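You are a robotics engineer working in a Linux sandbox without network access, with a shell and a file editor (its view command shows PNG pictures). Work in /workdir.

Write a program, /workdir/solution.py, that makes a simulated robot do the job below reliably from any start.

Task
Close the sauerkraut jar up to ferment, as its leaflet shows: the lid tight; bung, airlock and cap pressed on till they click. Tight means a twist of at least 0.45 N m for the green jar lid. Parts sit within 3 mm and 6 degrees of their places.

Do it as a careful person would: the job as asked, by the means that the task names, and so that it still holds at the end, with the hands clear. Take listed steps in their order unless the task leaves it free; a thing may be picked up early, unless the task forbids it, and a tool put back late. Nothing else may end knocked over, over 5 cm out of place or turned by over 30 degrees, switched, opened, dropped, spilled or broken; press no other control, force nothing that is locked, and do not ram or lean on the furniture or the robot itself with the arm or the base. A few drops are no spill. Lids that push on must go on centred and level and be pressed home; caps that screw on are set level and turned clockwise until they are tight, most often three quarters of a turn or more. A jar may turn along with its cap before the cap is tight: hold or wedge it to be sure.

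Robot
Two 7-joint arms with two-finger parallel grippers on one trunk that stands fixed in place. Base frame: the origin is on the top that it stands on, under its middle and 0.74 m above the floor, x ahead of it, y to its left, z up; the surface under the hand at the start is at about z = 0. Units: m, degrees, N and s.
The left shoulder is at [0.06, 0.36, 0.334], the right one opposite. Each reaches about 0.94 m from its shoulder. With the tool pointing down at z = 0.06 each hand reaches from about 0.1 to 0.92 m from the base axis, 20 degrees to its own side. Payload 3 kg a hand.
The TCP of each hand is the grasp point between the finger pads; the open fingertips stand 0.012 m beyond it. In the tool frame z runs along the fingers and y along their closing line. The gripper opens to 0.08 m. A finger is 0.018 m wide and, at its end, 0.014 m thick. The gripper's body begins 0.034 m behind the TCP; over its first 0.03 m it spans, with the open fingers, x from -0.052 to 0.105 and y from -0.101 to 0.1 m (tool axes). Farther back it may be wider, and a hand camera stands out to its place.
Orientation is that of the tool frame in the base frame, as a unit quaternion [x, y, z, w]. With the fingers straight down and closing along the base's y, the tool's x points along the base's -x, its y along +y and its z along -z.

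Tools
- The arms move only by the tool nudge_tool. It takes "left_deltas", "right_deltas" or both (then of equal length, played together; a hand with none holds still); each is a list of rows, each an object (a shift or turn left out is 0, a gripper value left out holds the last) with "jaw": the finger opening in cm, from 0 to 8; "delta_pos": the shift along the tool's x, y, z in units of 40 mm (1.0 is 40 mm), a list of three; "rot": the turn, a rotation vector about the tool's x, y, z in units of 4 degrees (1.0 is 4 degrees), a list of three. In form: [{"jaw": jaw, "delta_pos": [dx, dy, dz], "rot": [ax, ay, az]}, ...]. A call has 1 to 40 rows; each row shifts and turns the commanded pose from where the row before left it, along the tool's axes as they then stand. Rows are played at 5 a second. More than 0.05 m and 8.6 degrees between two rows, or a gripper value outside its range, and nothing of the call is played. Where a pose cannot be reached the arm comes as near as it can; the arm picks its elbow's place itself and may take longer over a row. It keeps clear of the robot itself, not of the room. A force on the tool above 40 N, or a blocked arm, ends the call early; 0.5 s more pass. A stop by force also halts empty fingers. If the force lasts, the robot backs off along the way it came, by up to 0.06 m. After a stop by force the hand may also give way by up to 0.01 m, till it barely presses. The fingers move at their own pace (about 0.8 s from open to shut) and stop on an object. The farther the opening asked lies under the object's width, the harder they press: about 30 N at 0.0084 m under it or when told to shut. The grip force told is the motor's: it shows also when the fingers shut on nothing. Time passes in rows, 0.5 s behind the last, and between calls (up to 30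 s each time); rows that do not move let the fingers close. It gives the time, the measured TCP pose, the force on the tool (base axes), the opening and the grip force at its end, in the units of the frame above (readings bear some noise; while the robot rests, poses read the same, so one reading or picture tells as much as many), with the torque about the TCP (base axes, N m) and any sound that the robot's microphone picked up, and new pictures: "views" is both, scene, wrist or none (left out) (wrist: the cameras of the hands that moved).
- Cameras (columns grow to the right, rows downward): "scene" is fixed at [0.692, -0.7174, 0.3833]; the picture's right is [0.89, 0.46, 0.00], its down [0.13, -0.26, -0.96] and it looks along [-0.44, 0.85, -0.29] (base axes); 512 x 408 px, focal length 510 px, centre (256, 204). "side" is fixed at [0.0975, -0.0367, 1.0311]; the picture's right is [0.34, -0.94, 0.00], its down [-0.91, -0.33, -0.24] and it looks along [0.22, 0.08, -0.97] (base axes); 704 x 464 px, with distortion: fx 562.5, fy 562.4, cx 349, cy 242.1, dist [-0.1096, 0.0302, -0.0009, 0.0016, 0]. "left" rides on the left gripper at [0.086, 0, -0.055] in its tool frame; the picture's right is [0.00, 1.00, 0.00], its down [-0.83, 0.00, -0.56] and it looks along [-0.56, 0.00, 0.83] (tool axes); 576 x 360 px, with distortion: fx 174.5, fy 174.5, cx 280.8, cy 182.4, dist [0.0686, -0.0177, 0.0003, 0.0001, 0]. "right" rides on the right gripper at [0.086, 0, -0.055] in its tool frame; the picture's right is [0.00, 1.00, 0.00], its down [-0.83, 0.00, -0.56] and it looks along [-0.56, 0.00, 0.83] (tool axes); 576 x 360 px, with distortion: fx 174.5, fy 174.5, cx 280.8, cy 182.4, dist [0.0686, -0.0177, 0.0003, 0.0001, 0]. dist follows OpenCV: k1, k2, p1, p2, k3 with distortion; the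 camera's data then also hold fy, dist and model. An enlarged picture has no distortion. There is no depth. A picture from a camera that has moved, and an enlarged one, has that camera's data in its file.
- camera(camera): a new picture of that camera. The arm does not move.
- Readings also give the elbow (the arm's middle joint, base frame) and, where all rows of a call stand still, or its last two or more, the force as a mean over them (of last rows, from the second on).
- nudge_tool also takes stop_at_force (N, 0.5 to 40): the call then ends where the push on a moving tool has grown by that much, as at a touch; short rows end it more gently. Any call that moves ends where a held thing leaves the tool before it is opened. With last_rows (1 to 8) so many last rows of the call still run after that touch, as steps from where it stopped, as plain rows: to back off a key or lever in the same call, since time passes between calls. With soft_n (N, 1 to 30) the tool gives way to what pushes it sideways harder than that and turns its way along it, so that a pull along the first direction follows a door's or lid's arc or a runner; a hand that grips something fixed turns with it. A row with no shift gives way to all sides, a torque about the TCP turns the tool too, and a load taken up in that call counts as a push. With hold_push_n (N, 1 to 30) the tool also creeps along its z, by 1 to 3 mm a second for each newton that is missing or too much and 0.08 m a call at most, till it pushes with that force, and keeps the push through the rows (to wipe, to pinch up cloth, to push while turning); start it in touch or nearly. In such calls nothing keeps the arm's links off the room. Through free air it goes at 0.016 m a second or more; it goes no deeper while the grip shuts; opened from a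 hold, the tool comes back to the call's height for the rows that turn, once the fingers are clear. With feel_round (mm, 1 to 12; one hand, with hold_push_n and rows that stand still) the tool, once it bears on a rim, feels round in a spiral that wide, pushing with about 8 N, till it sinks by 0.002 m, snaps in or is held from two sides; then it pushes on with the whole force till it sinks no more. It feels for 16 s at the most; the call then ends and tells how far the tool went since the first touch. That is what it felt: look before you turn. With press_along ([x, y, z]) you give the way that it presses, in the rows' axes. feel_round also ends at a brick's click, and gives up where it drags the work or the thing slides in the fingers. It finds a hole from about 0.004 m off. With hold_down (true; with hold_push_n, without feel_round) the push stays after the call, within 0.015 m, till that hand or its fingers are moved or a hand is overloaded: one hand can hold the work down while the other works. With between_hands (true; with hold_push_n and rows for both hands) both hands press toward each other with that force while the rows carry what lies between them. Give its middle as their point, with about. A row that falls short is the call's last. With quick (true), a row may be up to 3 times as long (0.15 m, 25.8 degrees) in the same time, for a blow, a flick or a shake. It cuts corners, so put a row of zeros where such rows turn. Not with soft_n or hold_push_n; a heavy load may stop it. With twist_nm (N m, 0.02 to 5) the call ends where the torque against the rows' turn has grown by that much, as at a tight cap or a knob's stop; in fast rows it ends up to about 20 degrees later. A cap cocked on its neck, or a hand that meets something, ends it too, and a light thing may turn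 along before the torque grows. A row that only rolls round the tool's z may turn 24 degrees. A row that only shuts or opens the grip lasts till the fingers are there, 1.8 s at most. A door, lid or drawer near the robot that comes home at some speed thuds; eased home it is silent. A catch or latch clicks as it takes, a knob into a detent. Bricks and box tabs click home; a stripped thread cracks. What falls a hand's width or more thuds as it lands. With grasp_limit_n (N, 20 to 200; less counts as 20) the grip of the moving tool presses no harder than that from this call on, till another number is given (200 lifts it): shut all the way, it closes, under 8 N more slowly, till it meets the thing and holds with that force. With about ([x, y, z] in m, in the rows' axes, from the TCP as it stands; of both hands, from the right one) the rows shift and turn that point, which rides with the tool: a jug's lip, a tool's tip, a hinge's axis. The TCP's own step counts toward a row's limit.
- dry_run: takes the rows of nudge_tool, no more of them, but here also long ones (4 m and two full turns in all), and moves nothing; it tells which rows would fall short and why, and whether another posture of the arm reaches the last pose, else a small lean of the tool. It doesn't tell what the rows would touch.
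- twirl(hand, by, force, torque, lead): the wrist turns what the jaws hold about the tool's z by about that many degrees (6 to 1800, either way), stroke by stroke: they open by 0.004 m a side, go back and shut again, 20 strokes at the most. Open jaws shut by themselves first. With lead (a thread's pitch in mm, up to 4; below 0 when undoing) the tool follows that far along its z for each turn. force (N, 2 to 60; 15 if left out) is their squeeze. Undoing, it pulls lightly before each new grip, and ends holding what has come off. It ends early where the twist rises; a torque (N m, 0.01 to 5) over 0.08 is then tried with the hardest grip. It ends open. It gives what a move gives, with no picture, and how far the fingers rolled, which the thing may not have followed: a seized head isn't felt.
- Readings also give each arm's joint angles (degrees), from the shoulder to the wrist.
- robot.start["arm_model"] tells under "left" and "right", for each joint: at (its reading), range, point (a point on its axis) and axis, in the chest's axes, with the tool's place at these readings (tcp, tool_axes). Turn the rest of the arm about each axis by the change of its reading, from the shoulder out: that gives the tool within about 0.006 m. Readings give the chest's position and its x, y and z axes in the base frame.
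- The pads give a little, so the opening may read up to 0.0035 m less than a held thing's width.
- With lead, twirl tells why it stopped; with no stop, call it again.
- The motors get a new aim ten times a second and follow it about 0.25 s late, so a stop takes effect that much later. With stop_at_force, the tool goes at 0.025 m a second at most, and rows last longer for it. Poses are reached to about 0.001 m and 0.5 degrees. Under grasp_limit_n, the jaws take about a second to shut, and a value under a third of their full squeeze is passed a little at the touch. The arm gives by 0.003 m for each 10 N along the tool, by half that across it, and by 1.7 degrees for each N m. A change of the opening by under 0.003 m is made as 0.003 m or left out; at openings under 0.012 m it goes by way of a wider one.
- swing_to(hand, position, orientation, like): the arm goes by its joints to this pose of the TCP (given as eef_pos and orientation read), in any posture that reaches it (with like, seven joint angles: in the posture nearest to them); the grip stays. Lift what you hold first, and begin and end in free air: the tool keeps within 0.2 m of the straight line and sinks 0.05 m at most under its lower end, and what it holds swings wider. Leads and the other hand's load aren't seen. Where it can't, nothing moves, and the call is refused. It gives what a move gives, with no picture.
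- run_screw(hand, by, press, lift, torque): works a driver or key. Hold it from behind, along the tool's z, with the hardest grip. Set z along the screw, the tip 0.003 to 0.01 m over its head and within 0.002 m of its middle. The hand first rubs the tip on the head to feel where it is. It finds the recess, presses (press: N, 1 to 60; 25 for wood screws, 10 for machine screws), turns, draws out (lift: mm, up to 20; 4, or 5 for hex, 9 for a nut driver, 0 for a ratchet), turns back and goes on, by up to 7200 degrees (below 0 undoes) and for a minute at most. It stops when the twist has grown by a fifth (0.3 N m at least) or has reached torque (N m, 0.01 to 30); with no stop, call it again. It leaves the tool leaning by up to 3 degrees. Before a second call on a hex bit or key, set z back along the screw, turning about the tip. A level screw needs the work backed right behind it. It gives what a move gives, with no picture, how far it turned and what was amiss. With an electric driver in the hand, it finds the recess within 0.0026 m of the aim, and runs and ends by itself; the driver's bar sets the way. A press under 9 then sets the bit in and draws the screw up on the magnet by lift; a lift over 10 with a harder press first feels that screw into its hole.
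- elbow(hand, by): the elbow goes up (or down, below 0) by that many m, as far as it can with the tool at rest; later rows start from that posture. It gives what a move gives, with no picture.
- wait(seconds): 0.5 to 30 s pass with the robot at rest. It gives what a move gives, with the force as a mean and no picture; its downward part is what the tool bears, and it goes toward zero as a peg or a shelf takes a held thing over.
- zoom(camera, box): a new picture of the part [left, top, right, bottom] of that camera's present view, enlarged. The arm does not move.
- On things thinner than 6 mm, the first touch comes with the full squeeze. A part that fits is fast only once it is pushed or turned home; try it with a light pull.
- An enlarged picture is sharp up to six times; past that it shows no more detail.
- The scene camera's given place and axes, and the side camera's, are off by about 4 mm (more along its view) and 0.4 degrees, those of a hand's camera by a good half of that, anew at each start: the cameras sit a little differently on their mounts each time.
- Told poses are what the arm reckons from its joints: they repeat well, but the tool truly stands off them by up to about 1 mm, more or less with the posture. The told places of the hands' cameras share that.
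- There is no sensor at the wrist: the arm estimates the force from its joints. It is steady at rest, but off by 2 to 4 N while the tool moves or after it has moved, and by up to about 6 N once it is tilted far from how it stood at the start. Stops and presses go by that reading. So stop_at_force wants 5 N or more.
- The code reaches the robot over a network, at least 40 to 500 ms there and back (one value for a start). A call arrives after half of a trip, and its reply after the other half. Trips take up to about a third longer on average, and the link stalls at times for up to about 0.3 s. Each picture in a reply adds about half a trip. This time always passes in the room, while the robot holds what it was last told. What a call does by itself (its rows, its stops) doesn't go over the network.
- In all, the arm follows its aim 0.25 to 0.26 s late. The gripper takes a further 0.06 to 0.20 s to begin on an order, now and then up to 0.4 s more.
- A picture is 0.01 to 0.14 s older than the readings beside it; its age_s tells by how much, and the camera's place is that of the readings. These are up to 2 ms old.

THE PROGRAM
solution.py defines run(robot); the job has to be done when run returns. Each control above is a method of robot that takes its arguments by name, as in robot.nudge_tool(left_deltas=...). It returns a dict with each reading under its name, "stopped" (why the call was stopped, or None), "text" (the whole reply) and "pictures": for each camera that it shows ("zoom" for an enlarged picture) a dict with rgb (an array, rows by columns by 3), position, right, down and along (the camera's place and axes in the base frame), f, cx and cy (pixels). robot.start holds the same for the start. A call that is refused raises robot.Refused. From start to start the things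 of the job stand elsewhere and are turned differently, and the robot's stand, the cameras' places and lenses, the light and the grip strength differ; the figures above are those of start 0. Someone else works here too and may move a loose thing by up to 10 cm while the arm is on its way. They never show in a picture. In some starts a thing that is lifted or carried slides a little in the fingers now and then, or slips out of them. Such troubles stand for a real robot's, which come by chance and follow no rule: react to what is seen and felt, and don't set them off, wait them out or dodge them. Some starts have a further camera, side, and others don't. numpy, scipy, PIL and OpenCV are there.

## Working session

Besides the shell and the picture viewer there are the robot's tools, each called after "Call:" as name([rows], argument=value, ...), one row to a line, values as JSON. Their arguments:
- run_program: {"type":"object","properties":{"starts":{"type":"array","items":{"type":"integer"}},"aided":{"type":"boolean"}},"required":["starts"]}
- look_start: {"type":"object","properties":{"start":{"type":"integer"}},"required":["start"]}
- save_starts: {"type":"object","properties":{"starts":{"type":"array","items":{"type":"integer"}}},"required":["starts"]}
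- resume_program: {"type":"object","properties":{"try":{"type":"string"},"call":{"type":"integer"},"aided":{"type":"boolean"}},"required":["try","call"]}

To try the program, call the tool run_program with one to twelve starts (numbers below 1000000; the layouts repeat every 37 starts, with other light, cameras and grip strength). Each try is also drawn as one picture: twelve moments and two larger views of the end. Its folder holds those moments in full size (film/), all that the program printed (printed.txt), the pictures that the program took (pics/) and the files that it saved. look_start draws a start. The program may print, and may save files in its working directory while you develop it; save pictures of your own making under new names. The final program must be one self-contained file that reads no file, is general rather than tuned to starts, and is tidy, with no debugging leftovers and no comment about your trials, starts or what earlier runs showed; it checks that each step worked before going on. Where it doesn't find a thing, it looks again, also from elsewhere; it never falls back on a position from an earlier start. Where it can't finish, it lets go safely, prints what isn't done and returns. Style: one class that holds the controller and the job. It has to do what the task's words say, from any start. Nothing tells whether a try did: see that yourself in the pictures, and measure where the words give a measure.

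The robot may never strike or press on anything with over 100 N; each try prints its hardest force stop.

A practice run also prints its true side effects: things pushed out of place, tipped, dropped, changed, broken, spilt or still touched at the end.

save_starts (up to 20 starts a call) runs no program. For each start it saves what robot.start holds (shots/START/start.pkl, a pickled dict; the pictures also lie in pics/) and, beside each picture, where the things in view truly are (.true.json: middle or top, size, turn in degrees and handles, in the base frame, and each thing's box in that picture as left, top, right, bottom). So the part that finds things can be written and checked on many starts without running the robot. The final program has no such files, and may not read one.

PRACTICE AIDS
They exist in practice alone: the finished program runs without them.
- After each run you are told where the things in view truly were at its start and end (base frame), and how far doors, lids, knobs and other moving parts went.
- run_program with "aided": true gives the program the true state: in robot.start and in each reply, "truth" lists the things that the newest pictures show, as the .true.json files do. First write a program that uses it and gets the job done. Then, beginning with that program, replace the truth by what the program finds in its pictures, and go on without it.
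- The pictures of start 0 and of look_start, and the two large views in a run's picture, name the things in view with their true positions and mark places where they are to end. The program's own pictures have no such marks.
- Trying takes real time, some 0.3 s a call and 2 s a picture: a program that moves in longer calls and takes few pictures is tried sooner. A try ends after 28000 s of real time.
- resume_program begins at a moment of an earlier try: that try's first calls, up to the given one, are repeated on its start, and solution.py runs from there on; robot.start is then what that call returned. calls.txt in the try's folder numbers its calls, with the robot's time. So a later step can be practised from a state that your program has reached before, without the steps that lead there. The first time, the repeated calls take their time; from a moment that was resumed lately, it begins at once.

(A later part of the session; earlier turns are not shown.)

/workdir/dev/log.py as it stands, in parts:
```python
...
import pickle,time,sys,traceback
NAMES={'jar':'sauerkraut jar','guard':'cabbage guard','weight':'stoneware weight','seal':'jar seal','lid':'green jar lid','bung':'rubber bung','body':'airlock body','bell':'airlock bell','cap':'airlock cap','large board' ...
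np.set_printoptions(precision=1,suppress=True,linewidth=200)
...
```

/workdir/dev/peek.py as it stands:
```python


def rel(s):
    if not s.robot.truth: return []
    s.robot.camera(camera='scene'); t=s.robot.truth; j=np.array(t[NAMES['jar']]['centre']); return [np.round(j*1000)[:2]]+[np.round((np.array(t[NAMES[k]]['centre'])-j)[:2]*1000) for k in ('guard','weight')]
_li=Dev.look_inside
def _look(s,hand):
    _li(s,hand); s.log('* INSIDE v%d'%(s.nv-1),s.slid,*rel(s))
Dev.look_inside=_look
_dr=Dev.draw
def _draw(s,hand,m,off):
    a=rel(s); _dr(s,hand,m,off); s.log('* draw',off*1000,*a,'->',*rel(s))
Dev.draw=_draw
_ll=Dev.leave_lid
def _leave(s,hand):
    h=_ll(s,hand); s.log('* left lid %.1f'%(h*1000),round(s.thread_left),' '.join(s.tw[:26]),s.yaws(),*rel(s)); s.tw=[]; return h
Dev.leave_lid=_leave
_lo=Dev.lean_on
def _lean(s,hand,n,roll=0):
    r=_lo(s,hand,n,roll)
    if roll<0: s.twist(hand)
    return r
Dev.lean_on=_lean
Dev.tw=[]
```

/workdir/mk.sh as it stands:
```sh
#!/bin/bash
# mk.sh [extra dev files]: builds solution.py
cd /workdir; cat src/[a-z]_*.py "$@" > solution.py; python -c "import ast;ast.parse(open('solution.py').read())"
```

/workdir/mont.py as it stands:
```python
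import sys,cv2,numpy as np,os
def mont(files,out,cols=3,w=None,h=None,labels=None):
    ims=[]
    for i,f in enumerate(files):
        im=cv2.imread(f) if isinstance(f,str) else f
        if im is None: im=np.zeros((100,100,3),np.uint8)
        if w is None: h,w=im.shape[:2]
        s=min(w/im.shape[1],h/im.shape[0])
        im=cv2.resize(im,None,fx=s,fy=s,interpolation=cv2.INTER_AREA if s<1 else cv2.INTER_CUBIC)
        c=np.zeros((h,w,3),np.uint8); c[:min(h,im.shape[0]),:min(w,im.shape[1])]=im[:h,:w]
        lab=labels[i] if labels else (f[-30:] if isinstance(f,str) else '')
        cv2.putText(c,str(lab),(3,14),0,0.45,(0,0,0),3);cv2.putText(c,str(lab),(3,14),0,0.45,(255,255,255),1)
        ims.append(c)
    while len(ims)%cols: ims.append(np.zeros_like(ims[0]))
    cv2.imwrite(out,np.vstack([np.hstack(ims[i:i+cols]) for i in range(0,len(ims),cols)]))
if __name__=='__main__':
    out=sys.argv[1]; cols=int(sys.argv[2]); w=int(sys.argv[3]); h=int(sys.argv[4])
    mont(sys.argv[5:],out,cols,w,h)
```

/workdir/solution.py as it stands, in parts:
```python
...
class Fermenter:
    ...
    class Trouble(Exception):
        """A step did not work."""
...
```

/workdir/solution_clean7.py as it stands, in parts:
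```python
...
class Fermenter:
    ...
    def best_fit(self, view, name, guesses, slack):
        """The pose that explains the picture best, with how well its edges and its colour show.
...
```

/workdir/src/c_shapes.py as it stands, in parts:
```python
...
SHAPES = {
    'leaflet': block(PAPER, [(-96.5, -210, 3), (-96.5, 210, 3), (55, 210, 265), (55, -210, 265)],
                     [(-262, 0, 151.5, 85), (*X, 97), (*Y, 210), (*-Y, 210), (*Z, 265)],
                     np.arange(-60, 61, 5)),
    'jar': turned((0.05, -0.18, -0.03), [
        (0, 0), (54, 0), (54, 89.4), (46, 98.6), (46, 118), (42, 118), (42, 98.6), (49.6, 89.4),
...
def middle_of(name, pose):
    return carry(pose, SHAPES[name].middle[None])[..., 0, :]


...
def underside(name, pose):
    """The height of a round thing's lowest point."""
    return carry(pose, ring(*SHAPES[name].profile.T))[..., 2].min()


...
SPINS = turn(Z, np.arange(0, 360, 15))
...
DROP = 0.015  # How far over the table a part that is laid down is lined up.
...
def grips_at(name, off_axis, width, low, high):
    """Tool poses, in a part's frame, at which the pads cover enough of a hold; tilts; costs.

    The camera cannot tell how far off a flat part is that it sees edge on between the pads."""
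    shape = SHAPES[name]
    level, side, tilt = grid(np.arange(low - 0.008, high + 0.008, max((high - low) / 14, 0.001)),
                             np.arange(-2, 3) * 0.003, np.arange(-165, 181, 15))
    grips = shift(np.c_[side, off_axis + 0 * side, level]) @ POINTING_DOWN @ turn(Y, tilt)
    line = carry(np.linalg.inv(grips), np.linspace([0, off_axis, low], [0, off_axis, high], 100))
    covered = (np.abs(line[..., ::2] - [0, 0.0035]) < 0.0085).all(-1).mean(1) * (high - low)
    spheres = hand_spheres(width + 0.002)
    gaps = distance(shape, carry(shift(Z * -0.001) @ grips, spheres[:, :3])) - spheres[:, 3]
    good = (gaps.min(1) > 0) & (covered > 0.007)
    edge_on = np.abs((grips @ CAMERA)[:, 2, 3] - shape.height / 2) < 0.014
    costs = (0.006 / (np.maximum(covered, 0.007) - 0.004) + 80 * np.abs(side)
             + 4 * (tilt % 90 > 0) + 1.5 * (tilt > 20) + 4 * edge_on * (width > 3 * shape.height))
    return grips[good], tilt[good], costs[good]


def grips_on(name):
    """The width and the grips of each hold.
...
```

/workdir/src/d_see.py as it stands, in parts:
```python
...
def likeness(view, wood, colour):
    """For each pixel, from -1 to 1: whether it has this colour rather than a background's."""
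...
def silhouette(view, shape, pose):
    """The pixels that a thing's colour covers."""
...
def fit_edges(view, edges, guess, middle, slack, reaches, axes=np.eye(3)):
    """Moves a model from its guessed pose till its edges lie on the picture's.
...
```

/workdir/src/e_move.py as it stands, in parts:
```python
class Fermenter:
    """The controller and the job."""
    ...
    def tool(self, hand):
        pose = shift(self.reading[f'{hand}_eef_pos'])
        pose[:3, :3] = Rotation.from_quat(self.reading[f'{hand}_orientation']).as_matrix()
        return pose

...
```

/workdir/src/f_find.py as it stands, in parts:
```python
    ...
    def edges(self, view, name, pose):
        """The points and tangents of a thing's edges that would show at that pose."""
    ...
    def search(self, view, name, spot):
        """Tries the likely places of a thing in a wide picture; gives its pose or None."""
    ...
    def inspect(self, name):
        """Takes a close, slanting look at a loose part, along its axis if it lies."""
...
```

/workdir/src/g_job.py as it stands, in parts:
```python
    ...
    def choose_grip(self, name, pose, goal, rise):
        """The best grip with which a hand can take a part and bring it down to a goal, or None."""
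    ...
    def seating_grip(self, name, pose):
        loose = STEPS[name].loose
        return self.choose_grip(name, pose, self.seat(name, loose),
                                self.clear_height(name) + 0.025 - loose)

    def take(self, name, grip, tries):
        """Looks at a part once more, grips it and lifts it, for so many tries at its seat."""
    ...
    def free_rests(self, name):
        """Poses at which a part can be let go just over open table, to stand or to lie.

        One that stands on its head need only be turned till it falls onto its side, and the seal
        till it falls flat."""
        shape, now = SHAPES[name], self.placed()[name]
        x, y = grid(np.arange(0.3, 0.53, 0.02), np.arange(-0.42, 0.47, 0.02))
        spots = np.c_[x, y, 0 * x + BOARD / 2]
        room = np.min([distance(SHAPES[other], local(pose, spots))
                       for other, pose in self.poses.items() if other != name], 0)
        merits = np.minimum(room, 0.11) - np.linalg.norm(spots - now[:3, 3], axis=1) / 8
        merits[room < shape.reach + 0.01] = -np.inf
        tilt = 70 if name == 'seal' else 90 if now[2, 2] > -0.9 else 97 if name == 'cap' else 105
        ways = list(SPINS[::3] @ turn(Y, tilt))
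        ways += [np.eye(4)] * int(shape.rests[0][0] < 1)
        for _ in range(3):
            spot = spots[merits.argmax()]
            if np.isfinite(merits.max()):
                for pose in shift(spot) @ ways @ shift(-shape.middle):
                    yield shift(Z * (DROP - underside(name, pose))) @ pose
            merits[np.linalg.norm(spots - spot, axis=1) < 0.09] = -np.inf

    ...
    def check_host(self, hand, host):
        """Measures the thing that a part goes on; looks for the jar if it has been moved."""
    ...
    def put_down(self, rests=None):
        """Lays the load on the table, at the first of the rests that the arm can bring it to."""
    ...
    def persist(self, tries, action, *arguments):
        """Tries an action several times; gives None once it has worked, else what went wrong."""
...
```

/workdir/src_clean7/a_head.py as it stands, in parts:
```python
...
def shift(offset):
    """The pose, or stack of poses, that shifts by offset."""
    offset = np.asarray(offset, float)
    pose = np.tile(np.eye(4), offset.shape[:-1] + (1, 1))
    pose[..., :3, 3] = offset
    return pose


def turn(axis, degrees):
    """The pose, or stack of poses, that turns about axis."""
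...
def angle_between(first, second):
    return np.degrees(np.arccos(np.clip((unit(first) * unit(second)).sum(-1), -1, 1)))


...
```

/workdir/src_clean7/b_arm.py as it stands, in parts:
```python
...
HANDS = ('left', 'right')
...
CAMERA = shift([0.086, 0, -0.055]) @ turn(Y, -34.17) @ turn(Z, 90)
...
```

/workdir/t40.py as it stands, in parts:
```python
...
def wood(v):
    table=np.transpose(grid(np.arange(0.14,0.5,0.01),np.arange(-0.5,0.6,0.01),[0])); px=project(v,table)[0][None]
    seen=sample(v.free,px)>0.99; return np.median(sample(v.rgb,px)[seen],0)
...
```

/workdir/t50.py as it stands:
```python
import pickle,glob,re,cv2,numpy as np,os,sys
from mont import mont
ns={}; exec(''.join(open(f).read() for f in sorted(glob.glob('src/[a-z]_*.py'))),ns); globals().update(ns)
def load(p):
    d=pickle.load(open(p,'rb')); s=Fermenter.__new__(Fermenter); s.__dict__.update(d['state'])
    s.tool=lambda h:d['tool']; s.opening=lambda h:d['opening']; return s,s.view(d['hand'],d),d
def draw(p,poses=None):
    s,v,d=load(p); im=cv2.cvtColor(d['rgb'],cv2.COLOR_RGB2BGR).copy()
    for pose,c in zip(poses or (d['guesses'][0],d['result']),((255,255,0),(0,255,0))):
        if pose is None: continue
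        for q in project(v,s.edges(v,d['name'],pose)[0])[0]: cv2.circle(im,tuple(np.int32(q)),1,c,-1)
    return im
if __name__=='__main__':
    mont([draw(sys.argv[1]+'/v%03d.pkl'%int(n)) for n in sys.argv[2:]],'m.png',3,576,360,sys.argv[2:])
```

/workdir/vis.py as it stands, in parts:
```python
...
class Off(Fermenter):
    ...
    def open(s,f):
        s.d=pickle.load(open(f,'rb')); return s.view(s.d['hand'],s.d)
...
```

```bash
cd /workdir; cat > t56.py <<'E'
from t50 import *
s,view,d=load('runs/163_start149/v108.pkl'); name='cap'; shape=SHAPES[name]; guesses=d['guesses']; slack=np.array(d['slack'])/[1000,1000,1000,1,1,1]
T=np.array(d['truth']['airlock cap']['centre'])
like = likeness(view, s.wood[view.hand], shape.colour); axes=s.tool(view.hand)[:3,:3]
area = max(silhouette(view, shape, guesses[0]).sum(), 50); widest=int(np.clip(np.sqrt(area) / 12, 5, 14))
for start in guesses:
    pose, support = fit_edges(view, lambda pose: s.edges(view, name, pose), start, shape.middle, slack, (widest, widest // 2 + 1, 3), axes)
    mask = silhouette(view, shape, pose) * view.free; cover = (like * mask).sum()
    strayed = (30 * np.linalg.norm(middle_of(name, pose) - middle_of(name, guesses[0])) + 0.015 * angle_between(pose[:3, 2], guesses[0][:3, 2]))
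    print(np.round((middle_of(name,start)-T)*1000,1),np.round((middle_of(name,pose)-T)*1000,1),len(support),'sup %.2f cover %.2f edges %.2f strayed %.2f merit %.2f'%(support.mean(),cover/area,(support-.4).sum()/100,strayed,cover/area+(support-.4).sum()/100-strayed))
E
python t56.py; nproc
```

```text
[ 0.9 -0.  -0.8] [ 7.5 -1.1 -0.8] 111 sup 0.79 cover 0.60 edges 0.43 strayed 0.24 merit 0.80
[-1.   0.1  0. ] [-0.8  0.2 -2.9] 157 sup 0.61 cover 0.33 edges 0.33 strayed 0.10 merit 0.56
[ 2.9 -0.3 -1.2] [ 8.2 -1.6 -2.5] 136 sup 0.41 cover 0.36 edges 0.01 strayed 0.33 merit 0.05
[ 0.9 -0.1 -4.3] [ 0.2 -0.6 -3.7] 162 sup 0.41 cover 0.27 edges 0.02 strayed 0.12 merit 0.17
[-1.   0.1 -3.5] [ 2.4 -0.1 -4.5] 79 sup 0.27 cover -0.04 edges -0.10 strayed 0.24 merit -0.39
[ 2.9 -0.3 -4.7] [ 6.2  0.6 -4.8] 169 sup 0.39 cover 0.23 edges -0.01 strayed 0.39 merit -0.17
[ 0.9 -0.1 -7.8] [ 0.6 -0.4 -7.9] 167 sup 0.53 cover -0.10 edges 0.22 strayed 0.24 merit -0.12
[-1.   0.1 -7. ] [-3.6 -0.9 -7.1] 94 sup 0.29 cover -0.31 edges -0.11 strayed 0.46 merit -0.88
[ 2.9 -0.3 -8.2] [-1.6 -0.5 -8.8] 183 sup 0.36 cover -0.14 edges -0.08 strayed 0.48 merit -0.71
[  0.9  -0.1 -11.3] [ -6.7  -1.2 -11.9] 77 sup 0.61 cover -0.60 edges 0.16 strayed 0.43 merit -0.87
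[ -1.    0.1 -10.5] [ -1.7  -0.7 -12.3] 100 sup 0.71 cover -0.74 edges 0.31 strayed 0.44 merit -0.86
[  2.9  -0.3 -11.7] [  7.3   0.3 -11.1] 169 sup 0.41 cover -0.38 edges 0.02 strayed 0.51 merit -0.88
[  0.9  -0.1 -14.8] [  2.8  -0.3 -12.6] 94 sup 0.66 cover -0.82 edges 0.24 strayed 0.44 merit -1.02
[ -1.    0.1 -14. ] [ -0.6  -0.7 -13.9] 111 sup 0.47 cover -0.91 edges 0.08 strayed 0.55 merit -1.38
[  2.9  -0.3 -15.2] [  1.3  -0.5 -15.2] 179 sup 0.43 cover -0.73 edges 0.06 strayed 0.63 merit -1.30
[  0.9  -0.1 -18.3] [  4.   -0.2 -18.3] 124 sup 0.44 cover -0.84 edges 0.04 strayed 0.57 merit -1.38
[ -1.1   0.1 -17.5] [  0.4  -0.5 -17.3] 123 sup 0.45 cover -1.08 edges 0.06 strayed 0.69 merit -1.71
[  2.9  -0.3 -18.7] [  0.3  -0.7 -18.8] 191 sup 0.44 cover -0.90 edges 0.08 strayed 0.74 merit -1.57
2
```

```bash
cd /workdir; python - <<'E'
def sub(f,a,b):
    s=open(f).read(); assert s.count(a)==1,(f,a,s.count(a)); open(f,'w').write(s.replace(a,b))
sub('src/c_shapes.py',"edge_on = np.abs((grips @ CAMERA)[:, 2, 3] - shape.height / 2) < 0.014","edge_on = (-0.03 < eye) & (eye < shape.height + 0.007)")
sub('src/c_shapes.py',"    edge_on = (-0.03","    eye = (grips @ CAMERA)[:, 2, 3]\n    edge_on = (-0.03")
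E
cat > t55.py <<'E'
from t50 import *
(w,g,t,c),=grips_on('cap')
for k in (0,-15,-30,-45,-60): print(k,np.round(((g@CAMERA)[t==k,2,3])*1000)[[0,-1]],c[t==k].min().round(1))
for f in sorted(glob.glob('runs/1[3-6]*/s*_take_cap.pkl')):
    n=os.path.basename(f)[1:].split('_')[0]; L=open(os.path.dirname(f)+'/log.txt').read()
    m=re.search(r'\[%d \d+\] take cap (\w+) tcp .* tilt (-?\d+)'%int(n),L)
    if not m or int(m[2])<30: continue
    d=pickle.load(open(f,'rb')); s=Fermenter.__new__(Fermenter); s.__dict__.update(d); s.shunned={h:[] for h in HANDS}; s.random=np.random.default_rng(0)
    h=s.seating_grip('cap',s.poses['cap']); print(f,m[2],round(angle_between(s.poses['cap'][:3,2],Z)),h and (round(np.degrees(np.arctan2(-h.pose[2,0],-h.pose[2,2]))),round(h.cost,1),h.opening,round((h.pose@CAMERA)[2,3]*1000),np.round(h.pose[:3,3]*1000)))
E
timeout 200 python t55.py
cat > dev/flip.py <<'E'


def turn_to(s,tilt):
    s.inspect('cap'); spots=list(s.free_rests('cap'))[::9]
    for base in spots:
        for sp in SPINS[::3]:
            r=shift(middle_of('cap',base))@sp@turn(Y,tilt)@shift(-SHAPES['cap'].middle); r=shift(Z*(DROP-underside('cap',r)))@r
            g=s.choose_grip('cap',s.poses['cap'],r,.05)
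            if g: s.take('cap',g,0); s.put_down([r]); s.inspect('cap'); s.log('* turned',tilt); return
    s.log('* no way',tilt)
def MAIN(s):
    s.persist(2,s.survey); s.stack.append('body'); s.poses['body']=s.poses['jar']@shift(Z*.134)
    s.log('*',s.persist(2,turn_to,s,83))
    if s.poses['cap'][2,2]<.5: s.log('*',s.persist(2,turn_to,s,165))
    s.log('* PICK',s.persist(2,s.pick,'cap'))
E
```

```text
0 [57. 73.] 0.7
-15 [32. 50.] 4.7
-30 [ 5. 24.] 4.9
-45 [-24.  -2.] 8.7
-60 [-49. -28.] 4.7
runs/134_start1/s438_take_cap.pkl 45 19 (30, np.float64(14.1), np.float64(0.054000000000000006), 21, array([ 0.,  0., 16.]))
runs/134_start141/s470_take_cap.pkl 30 16 (30, np.float64(12.2), np.float64(0.054000000000000006), 21, array([-0., -0., 16.]))
runs/134_start195/s430_take_cap.pkl 30 0 (30, np.float64(10.9), np.float64(0.054000000000000006), 21, array([-0., -0., 16.]))
runs/163_start143/s944_take_cap.pkl 30 0 (30, np.float64(10.8), np.float64(0.054000000000000006), 22, array([-0., -0., 17.]))
runs/163_start143/s956_take_cap.pkl 30 0 (30, np.float64(10.7), np.float64(0.054000000000000006), 22, array([-0., -0., 17.]))
runs/163_start146/s883_take_cap.pkl 30 18 (30, np.float64(11.6), np.float64(0.054000000000000006), 21, array([-0.,  0., 16.]))
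runs/163_start149/s1055_take_cap.pkl 30 0 (30, np.float64(18.2), np.float64(0.054000000000000006), 22, array([-0., -0., 17.]))
runs/163_start149/s902_take_cap.pkl 45 19 (-60, np.float64(14.2), np.float64(0.054000000000000006), 114, array([ 0.,  0., 12.]))
runs/163_start150/s869_take_cap.pkl 30 0 (30, np.float64(10.7), np.float64(0.054000000000000006), 21, array([-0., -0., 16.]))
runs/163_start5/s984_take_cap.pkl 45 22 (30, np.float64(13.7), np.float64(0.054000000000000006), 21, array([ 0.,  0., 16.]))
```

```bash
cd /workdir; ./mk.sh dev/log.py dev/peek.py dev/flip.py
```

```text
(no output)
```

Call:
run_program(starts=[149,146], aided=true)

```text
start 149: the program ran to its end; ended at 252 s after 118 calls; force stops 0; side effects: none; picture: runs/164_start149/film.png
truly, at the start (base frame, m): sauerkraut jar middle [0.284, 0.055, 0.059], turned 57.0 degrees; cabbage guard middle [0.196, 0.396, 0.027], turned 123.0 degrees; stoneware weight middle [0.227, 0.227, 0.024], turned -106.0 degrees; jar seal middle [0.318, 0.462, 0.011], turned -14.0 degrees; airlock bell middle [0.264, -0.099, 0.027], turned -46.0 degrees; green jar lid middle [0.369, 0.242, 0.028], turned -88.0 degrees; rubber bung middle [0.394, -0.231, 0.013], turned 81.0 degrees; airlock body middle [0.361, -0.117, 0.027], turned -62.0 degrees; airlock cap middle [0.221, -0.205, 0.013], turned 57.0 degrees; fermenting jar leaflet middle [0.566, 0.097, 0.133], turned -93.0 degrees; airlock board middle [0.305, -0.14, 0.017], turned -90.0 degrees; jar parts board middle [0.307, 0.3, 0.005], turned -88.0 degrees
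truly, at the end (base frame, m): sauerkraut jar middle [0.284, 0.055, 0.059], turned 57.0 degrees; cabbage guard middle [0.196, 0.396, 0.027], turned 123.0 degrees; stoneware weight middle [0.227, 0.227, 0.024], turned -106.0 degrees; jar seal middle [0.318, 0.462, 0.011], turned -14.0 degrees; airlock bell middle [0.264, -0.099, 0.027], turned -46.0 degrees; green jar lid middle [0.369, 0.242, 0.028], turned -88.0 degrees; rubber bung middle [0.394, -0.231, 0.013], turned 81.0 degrees; airlock body middle [0.361, -0.117, 0.027], turned -62.0 degrees; airlock cap middle [0.391, -0.376, 0.007], turned 77.0 degrees; airlock board middle [0.305, -0.14, 0.017], turned -90.0 degrees
[]

start 146: the program ran to its end; ended at 396 s after 203 calls; force stops 0; side effects: kraut cap on the floor; picture: runs/164_start146/film.png
truly, at the start (base frame, m): sauerkraut jar middle [0.39, -0.03, 0.059], turned -88.0 degrees; cabbage guard middle [0.274, 0.363, 0.027], turned 16.0 degrees; stoneware weight middle [0.238, 0.203, 0.024], turned 122.0 degrees; jar seal middle [0.469, 0.322, 0.013], turned 138.0 degrees; airlock bell middle [0.378, -0.256, 0.027], turned -96.0 degrees; green jar lid middle [0.397, 0.171, 0.028], turned -95.0 degrees; rubber bung middle [0.268, -0.126, 0.013], turned -20.0 degrees; airlock body middle [0.341, -0.181, 0.027], turned 174.0 degrees; airlock cap middle [0.283, -0.233, 0.012], turned -175.0 degrees; fermenting jar leaflet middle [0.631, -0.012, 0.133], turned -89.0 degrees; jar parts board middle [0.343, 0.236, 0.005], turned -95.0 degrees; airlock board middle [0.381, -0.205, 0.017], turned -102.0 degrees
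truly, at the end (base frame, m): 
[]
```

```bash
cd /workdir; cp solution_clean7.py solution.py; for d in runs/164_*; do ./lg $(basename $d) 170 | grep 'cap\|\* \|run'; done
```

```text
/workdir/runs/164_start146
[40 42] v25 inspect cap OK sup 0.97 fill 0.79 at [ 282.2 -233.1   12.3] tilt 17.8 err [-0.8 -0.1  0.3] 18 0.6s
[40 42] take cap right tcp [-0.  0. 17.] tilt 30 open 0.054000000000000006 [  50.1   -7.9  -18.1  170.5  -12.1   34.  -152. ]
[43 46] v26 take cap OK sup 0.98 fill 0.72 at [ 282.2 -233.1   12.3] tilt 17.9 err [-0.8 -0.1  0.3] 18 0.1s
[51 67] * let go [ 380.5 -172.9   83. ]
[52 67] !! MOVED cap [0.301, -0.4, 0.027] 82 -> [0.334, -0.396, 0.007] 180
[58 76] v27 inspect cap NO sup 0.36 fill 0.24 at [ 331.9 -407.2   23.1] tilt 32.5 err [ -2.1 -11.2  16.1] 180 0.7s
[67 90] v30 inspect cap OK sup 0.88 fill 0.55 at [ 333.7 -395.1    6.3] tilt 179.8 err [-0.3  0.9 -0.7] 180 0.8s
[67 90] * turned 83
[67 90] * None
[70 94] v31 inspect cap OK sup 0.88 fill 0.59 at [ 333.7 -395.5    6.3] tilt 179.8 err [-0.3  0.5 -0.7] 180 0.8s
[70 94] take cap right tcp [-2.9  0.9 -4. ] tilt 135 open 0.054000000000000006 [  8.   11.5  -7.4 148.5 -12.4  63.9  -8. ]
[75 104] v32 take cap OK sup 0.84 fill 0.68 at [ 333.3 -395.5    6.9] tilt 178.2 err [-0.7  0.5 -0.1] 180 0.1s
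[82 122] * let go [ 372.8 -181.5  165. ]
[90 134] v33 inspect cap OK sup 0.91 fill 0.63 at [ 340.5 -402.3    6.4] tilt 179.8 err [-0.5  0.7 -0.6] 180 0.7s
[90 134] * turned 165
[90 134] * None
[93 137] v34 inspect cap OK sup 0.91 fill 0.64 at [ 340.7 -402.4    6.2] tilt 179.8 err [-0.3  0.6 -0.8] 180 0.7s
[93 137] * LAY ANEW cap
[93 137] take cap right tcp [-2.9  0.8 -4. ] tilt 135 open 0.054000000000000006 [  8.8  12.7 -10.2 146.7 -10.1  64.7  -8. ]
[98 174] v35 take cap OK sup 0.83 fill 0.67 at [ 340.4 -402.5    7.1] tilt 178.3 err [-0.6  0.5  0.1] 180 0.1s
[100 176] !! MOVED cap [0.341, -0.403, 0.007] 180 -> [0.386, -0.45, 0.007] 180
[110 195] v36 inspect cap NO sup 0.23 fill -0.99 at [ 338.4 -374.3   22.8] tilt 88.6 err [-47.6  75.7  15.8] 180 0.7s
[118 206] v39 inspect cap OK sup 0.90 fill 0.32 at [ 385.3 -449.1    6.2] tilt 179.6 err [-0.7  0.9 -0.8] 180 0.8s
[118 206] * LAY ANEW cap
[118 206] take cap right tcp [-2.9  0.6 -4. ] tilt 135 open 0.054000000000000006 [ 28.4  21.4 -33.7 138.3  -6.4  65.8 -20. ]
[121 239] v40 take cap OK sup 0.84 fill 0.65 at [ 385.2 -449.2    6.9] tilt 177.8 err [-0.8  0.8 -0.1] 180 0.1s
[129 260] * let go [ 396.4 -168.9   97.4]
[135 267] v41 inspect cap NO sup 0.41 fill 0.54 at [ 371.1 -397.6   12.1] tilt 85.7 err [-10.9  24.4 -16.9] 97 0.7s
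[144 280] v44 inspect cap OK sup 0.92 fill 0.64 at [ 365.6 -390.4    6.4] tilt 179.8 err [-16.4  31.6 -22.6] 97 0.7s
[144 280] * LAY ANEW cap
[144 280] take cap right tcp [-3.   0.5 -4. ] tilt 135 open 0.054000000000000006 [ 35.2  18.8 -34.5 141.7   1.7  66.9 -14. ]
[149 317] v45 take cap OK sup 0.83 fill 0.67 at [ 365.4 -390.4    6.9] tilt 177.8 err [-16.6  31.6 -22.1] 97 0.1s
[153 323] !! MOVED cap [0.382, -0.422, 0.029] 97 -> [0.366, -0.39, 0.007] 180
[157 337] * let go [ 375.2 -164.8   97. ]
[158 337] !! MOVED cap [0.361, -0.401, 0.034] 97 -> [0.144, -0.479, 0.021] 90
[159 339] !! MOVED cap [0.144, -0.479, 0.021] 90 -> [-0.063, -0.531, 0.021] 90
[160 340] !! MOVED cap [-0.063, -0.531, 0.021] 90 -> [-0.307, -0.507, -0.72] 133
[163 344] v46 inspect cap NO sup 0.09 fill -0.99 at [ 374.6 -416.9   21.7] tilt 89.4 err [681.6  90.1 741.7] 133 0.8s
[202 395] * PICK the cap is nowhere to be seen
/workdir/runs/164_start149
[39 42] v24 inspect cap OK sup 0.97 fill 0.75 at [ 221.  -205.8   12.7] tilt 19.0 err [-0.  -0.8 -0.3] 19 0.6s
[39 42] take cap right tcp [ 0.  0. 11.] tilt -60 open 0.054000000000000006 [-22.1   3.8  55.6 162.   12.9  55.4  10. ]
[44 52] v25 take cap OK sup 0.95 fill 0.89 at [ 220.3 -204.4   12.9] tilt 18.2 err [-0.7  0.6 -0.1] 19 0.1s
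[53 76] * let go [ 397.6 -179.5   82.9]
[54 76] !! MOVED cap [0.301, -0.341, 0.022] 85 -> [0.328, -0.336, 0.007] 180
[59 83] v26 inspect cap NO sup 0.42 fill 0.21 at [ 321.5 -336.4    9.1] tilt 29.5 err [-6.5 -0.4  2.1] 180 0.7s
[69 99] v29 inspect cap OK sup 0.90 fill 0.58 at [ 326.9 -336.9    6.7] tilt 179.6 err [-1.1 -0.9 -0.3] 180 0.8s
[69 99] * turned 83
[69 99] * None
[72 102] v30 inspect cap OK sup 0.92 fill 0.58 at [ 327.8 -336.8    6.5] tilt 179.7 err [-0.2 -0.8 -0.5] 180 0.7s
[72 102] take cap right tcp [-2.7  1.4 -4. ] tilt 135 open 0.054000000000000006 [ 27.6  11.3 -15.4 149.4  -8.3  63.6  -8. ]
[77 113] v31 take cap OK sup 0.84 fill 0.72 at [ 327.5 -335.7    6.7] tilt 177.6 err [-0.5  0.3 -0.3] 180 0.1s
[84 132] * let go [ 398.1 -179.3  164.8]
[92 143] v32 inspect cap OK sup 0.90 fill 0.54 at [ 322.1 -339.9    6.8] tilt 179.8 err [ 2.1  0.1 -7.2] 165 0.8s
[92 143] * turned 165
[92 143] * None
[95 147] v33 inspect cap OK sup 0.90 fill 0.55 at [ 321.8 -340.1    6.8] tilt 179.8 err [ 1.8 -0.1 -7.2] 165 0.8s
[95 147] * LAY ANEW cap
[95 147] take cap right tcp [-2.6  1.6 -3. ] tilt 135 open 0.054000000000000006 [ 24.2  10.4 -11.3 150.8 -11.9  63.   -8. ]
[100 184] v34 take cap OK sup 0.84 fill 0.71 at [ 322.1 -338.9    6.8] tilt 177.8 err [ 2.1  1.1 -7.2] 165 0.1s
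[104 191] !! MOVED cap [0.32, -0.34, 0.014] 165 -> [0.322, -0.339, 0.007] 180
[108 205] * let go [ 477.7 -171.7   97.1]
[109 205] !! MOVED cap [0.399, -0.401, 0.027] 94 -> [0.391, -0.376, 0.007] 180
[114 212] v35 inspect cap OK sup 0.64 fill 0.43 at [ 390.  -376.9   -2.6] tilt 5.4 err [-1.  -0.9 -9.6] 180 0.8s
[114 212] * LAY ANEW cap
[114 212] * LAY drag cap
[117 234] v36 inspect cap OK sup 0.82 fill 0.58 at [ 389.4 -377.     0.6] tilt 22.2 err [-1.6 -1.  -6.4] 180 0.7s
[117 234] * LAY ANEW cap
[117 234] * LAY drag cap
[117 234] * PICK the cap cannot be gripped as it lies
```

```bash
cd /workdir; python - <<'E'
def sub(f,a,b):
    s=open(f).read(); assert s.count(a)==1,(f,a,s.count(a)); open(f,'w').write(s.replace(a,b))
g='src/g_job.py'
sub(g,'''        tilt = 70 if name == 'seal' else 90 if now[2, 2] > -0.9 else 97 if name == 'cap' else 105
        ways = list(SPINS[::3] @ turn(Y, tilt))
''','''        tilt = 70 if name == 'seal' else 105 if now[2, 2] < -0.9 else 90
        ways = [] if name == 'cap' else list(SPINS[::3] @ turn(Y, tilt))
''')
sub(g,'''        till it falls flat."""''','''        till it falls flat. The cap would roll away on its side."""''')
E
grep -h 'LAY .* cap' runs/1[0-5]*/log.txt runs/16[0-3]*/log.txt | wc -l; grep -B3 -A3 'stopped in' runs/163_start145/log.txt | grep -v stop_at_force | grep -B3 -A3 'stopped in' | cut -c1-260 | head -20
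cat > t57.py <<'E'
from t50 import *
import time; t0=time.time(); n=0; worst=0
for f in sorted(glob.glob('runs/1[3-6]*/log.txt'))[::-1]:
    if '164_' in f or '163_start149' in f: continue
    for m in re.finditer(r'v(\d+) (inspect|take|check_load|seen_on_seat|search) cap (OK|NO)',open(f).read()):
        p=os.path.dirname(f)+'/v%03d.pkl'%int(m[1])
        if not os.path.exists(p) or time.time()-t0>100: continue
        s,v,d=load(p); r,sup,fill=s.best_fit(v,'cap',d['guesses'],d['slack']); n+=1
        if d['result'] is None: print(p,m[2],'was NO %.2f %.2f'%(sup,fill)); continue
        e=np.linalg.norm(middle_of('cap',r)-middle_of('cap',d['result']))*1000; a=angle_between(r[:3,2],d['result'][:3,2])
        if e>.5 or a>2 or sup<.7: print(p,m[2],'%.1f mm %.0f deg sup %.2f'%(e,a,sup))
print(n)
E
python t57.py; ./mk.sh; awk 'length>100' solution.py; python -m pyflakes solution.py 2>&1 | head; diff solution_clean7.py solution.py
```

```text
0
[187 287] v51 inspect lid OK sup 0.93 fill 0.58 at [362.4 342.8  27.6] tilt 0.2 err [-0.6 -0.2 -0.4] 0 0.9s
[187 287] take lid left tcp [ 0.   0.  37.6] tilt 30 open 0.0592 [  23.2   -2.5  -28.7  158.    23.9   50.2 -158. ]
[190 292] v52 take lid OK sup 0.86 fill 0.52 at [362.9 342.8  27.3] tilt 0.1 err [-0.1 -0.2 -0.7] 0 0.1s
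[195 301]    nudge_tool left {'grasp_limit_n': 200} stopped in row 1 (left hand): the force on the tool passed its limit a [] F [-0.5 -1.2  0.2] T [0.36, 0.02, -0.06] at [362.9 342.6  46.3]
[196 303]   shut 0.0472 40.9
[197 305] held 0.0472 40.9
[201 310] v53 check_load lid OK sup 0.88 fill 0.57 at [340.5 156.  170.1] tilt 0.2 err [-0.5 -0.   0.1] 0 0.4s
107
python3.13: No module named pyflakes
285c285
<     'cap': turned((-0.43, 0.7, 0.23), [(18.5, 0), (21, 0), (21, 13), (0, 13), (0, 10), (18.5, 10)]),
---
>     'cap': turned((-0.43, 0.7, 0.23), [(19, 0), (21, 0), (21, 13), (0, 13), (0, 9.7), (19, 9.7)]),
344a345,346
> # The rims (radius, height) of the parts that show through the hole in the lid.
> UNDER_LID = {'guard': (0.006, 0.031), 'weight': (0.0069, 0.028)}
352c354,356
<     """Tool poses, in a part's frame, at which the pads cover enough of a hold; tilts; costs."""
---
>     """Tool poses, in a part's frame, at which the pads cover enough of a hold; tilts; costs.
> 
>     The camera cannot tell how far off a flat part is that it sees edge on between the pads."""
361a366,367
>     eye = (grips @ CAMERA)[:, 2, 3]
>     edge_on = (-0.03 < eye) & (eye < shape.height + 0.007)
363c369
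<              + 4 * (tilt % 90 > 0) + 1.5 * (tilt > 20))
---
>              + 4 * (tilt % 90 > 0) + 1.5 * (tilt > 20) + 4 * edge_on * (width > 3 * shape.height))
468,470c474,476
< def rim_scores(view, shape, poses):
<     """For each pose, from -1 to 1: whether the picture's edges run along a thing's upper rim."""
<     rim = ring(shape.radius, shape.height + BOARD / 2)[:, 0]
---
> def rim_scores(view, radius, height, poses):
>     """For each pose of a thing, from -1 to 1: whether the picture's edges run along this rim."""
>     rim = ring(radius, height)[:, 0]
583a590
>         self.slid = False
930c937
<             scores += 0.4 * rim_scores(view, shape, poses)
---
>             scores += 0.4 * rim_scores(view, shape.radius, shape.height + BOARD / 2, poses)
1224c1231
<         till it falls flat."""
---
>         till it falls flat. The cap would roll away on its side."""
1232c1239,1240
<         ways = list(SPINS[::3] @ turn(Y, 70 if name == 'seal' else 105 if now[2, 2] < -0.9 else 90))
---
>         tilt = 70 if name == 'seal' else 105 if now[2, 2] < -0.9 else 90
>         ways = [] if name == 'cap' else list(SPINS[::3] @ turn(Y, tilt))
1371a1380
>         self.load.tries_left = 0
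1475,1476c1484,1485
<     def draw_bell(self, hand, middle, off):
<         """Draws the bell toward the middle of the tube that it hangs on, with one fingertip."""
---
>     def draw(self, hand, middle, off):
>         """Draws a part toward the middle with one fingertip on its top."""
1489c1498,1500
<         """Brings a part that lies loose on its seat to the middle."""
---
>         """Brings a part that lies loose on its seat to the middle.
> 
>         Where the seal leaves the fingers too little room, the guard's stem draws the weight."""
1496c1507,1509
<                 self.draw_bell(hand, middle, off)
---
>                 self.draw(hand, middle, off)
>             elif 'seal' in self.stack and np.linalg.norm(off) > 0.0045:
>                 self.draw(hand, top_of('guard', self.seat('guard')), off)
1519c1532
<     def over_lid(self, hand):
---
>     def over_lid(self, hand, stroke):
1523c1536
<         touch, stroke = self.poses['lid'][:3, 3] + LID_TOUCH * Z, self.thread_left + 90
---
>         touch = self.poses['lid'][:3, 3] + LID_TOUCH * Z
1551c1564
<         """Takes the hand off the lid and looks how high it stands."""
---
>         """Takes the hand off the lid and looks how high it stands on its thread."""
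1556c1569,1572
<         return self.off_seat('lid')[1]
---
>         height = self.off_seat('lid')[1]
>         self.thread_left = np.clip(self.thread_left, *np.maximum(
>             (height + np.array([-0.002, 0.003])) / PITCH * 360, 0))
>         return height
1598c1614
<             self.over_lid(hand)
---
>             self.over_lid(hand, self.thread_left + 90)
1604,1605c1620
<             height = self.leave_lid(hand)
<             if tight and height < 0.002:
---
>             if self.leave_lid(hand) < 0.002 and tight:
1607,1608d1621
<             self.thread_left = np.clip(self.thread_left, *np.maximum(
<                 (height + np.array([-0.002, 0.003])) / PITCH * 360, 0))
1610a1624,1664
>     def unscrew(self, hand):
>         """Turns the lid back: gently till it is loose, and a whole stroke once it stands high."""
>         for push in np.linspace(30, 34, 6):
>             nearly_off = self.off_seat('lid')[1] > 0.004
>             push *= 0.55 if nearly_off else 1
>             self.over_lid(hand, -360)
>             self.bear_on_lid(hand, push)
>             for step in [1] * 16 * bool(self.thread_left < SEAL_DRAG) + [8] * 40:
>                 if self.roll_left(hand)[0] > -step or self.lean_on(hand, push, -step):
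>                     break
>                 self.thread_left = min(self.thread_left + step, THREAD)
>             if self.leave_lid(hand) > 0.0055 and nearly_off:
>                 return
>         raise self.Trouble('the lid does not come off')
> 
>     def look_inside(self, hand):
>         """Looks down the hole in the lid whether the guard or the weight has slid."""
>         tip = top_of('guard', self.seat('guard'))
>         self.stand_back(hand, tip, 0.11, (90,), np.arange(0, 360, 20), (0,), self.stack)
>         self.check_host(hand, 'lid')
>         view = self.picture(hand, tip, 0.014)
>         offsets = np.transpose(grid(*[np.arange(-0.005, 0.005, 0.0001)] * 2, [0]))
>         for name, rim in UNDER_LID.items():
>             seat = [*self.poses['lid'][:2, 3], self.seat(name)[2, 3]]
>             scores = rim_scores(view, *rim, shift(seat + offsets))
>             self.slid |= scores.max() < 0.65 or np.linalg.norm(offsets[scores.argmax()]) > 0.0028
> 
>     def reopen(self):
>         """Takes the lid off again, and brings what has slid under it back to the middle."""
>         if 'lid' in self.stack:
>             self.unscrew(self.hand)
>             self.stack.remove('lid')
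>         if self.load:
>             self.put_down()
>         elif self.off_seat('lid')[0] < 0.03:
>             self.lay_anew('lid')
>         if not self.seen_on_seat(self.hand, 'weight'):
>             raise self.Trouble('the weight does not show in the jar')
>         self.centre(self.hand, 'weight')
>         self.poses['weight'], self.slid = self.seat('weight'), False
> 
1614a1669,1670
>         if self.slid:
>             self.reopen()
1627a1684,1686
>             self.persist(3, self.look_inside, self.hand)
>             if self.slid:
>                 raise self.Trouble('the guard and the weight have slid under the lid')
```

```bash
cd /workdir; python - <<'E'
def sub(f,a,b):
    s=open(f).read(); assert s.count(a)==1,(f,a,s.count(a)); open(f,'w').write(s.replace(a,b))
g='src/g_job.py'
sub(g,'''        self.check_host(hand, 'lid')
        view = self.picture''','''        self.check_host(hand, 'lid')
        if np.linalg.norm(tip[:2] - self.poses['lid'][:2, 3]) > 0.004:
            raise self.Trouble('the jar is not where it was')
        view = self.picture''')
sub(g,'''            self.persist(3, self.look_inside, self.hand)
''','''            if self.persist(3, self.look_inside, self.hand):
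                print('What lies under the lid could not be checked.')
''')
E
./mk.sh; awk 'length>100' solution.py; cp solution.py solution_clean8.py; rm -rf src_clean8; cp -r src src_clean8; grep -c 'truth\|pickle\|open(' solution.py
```

```text
2
```

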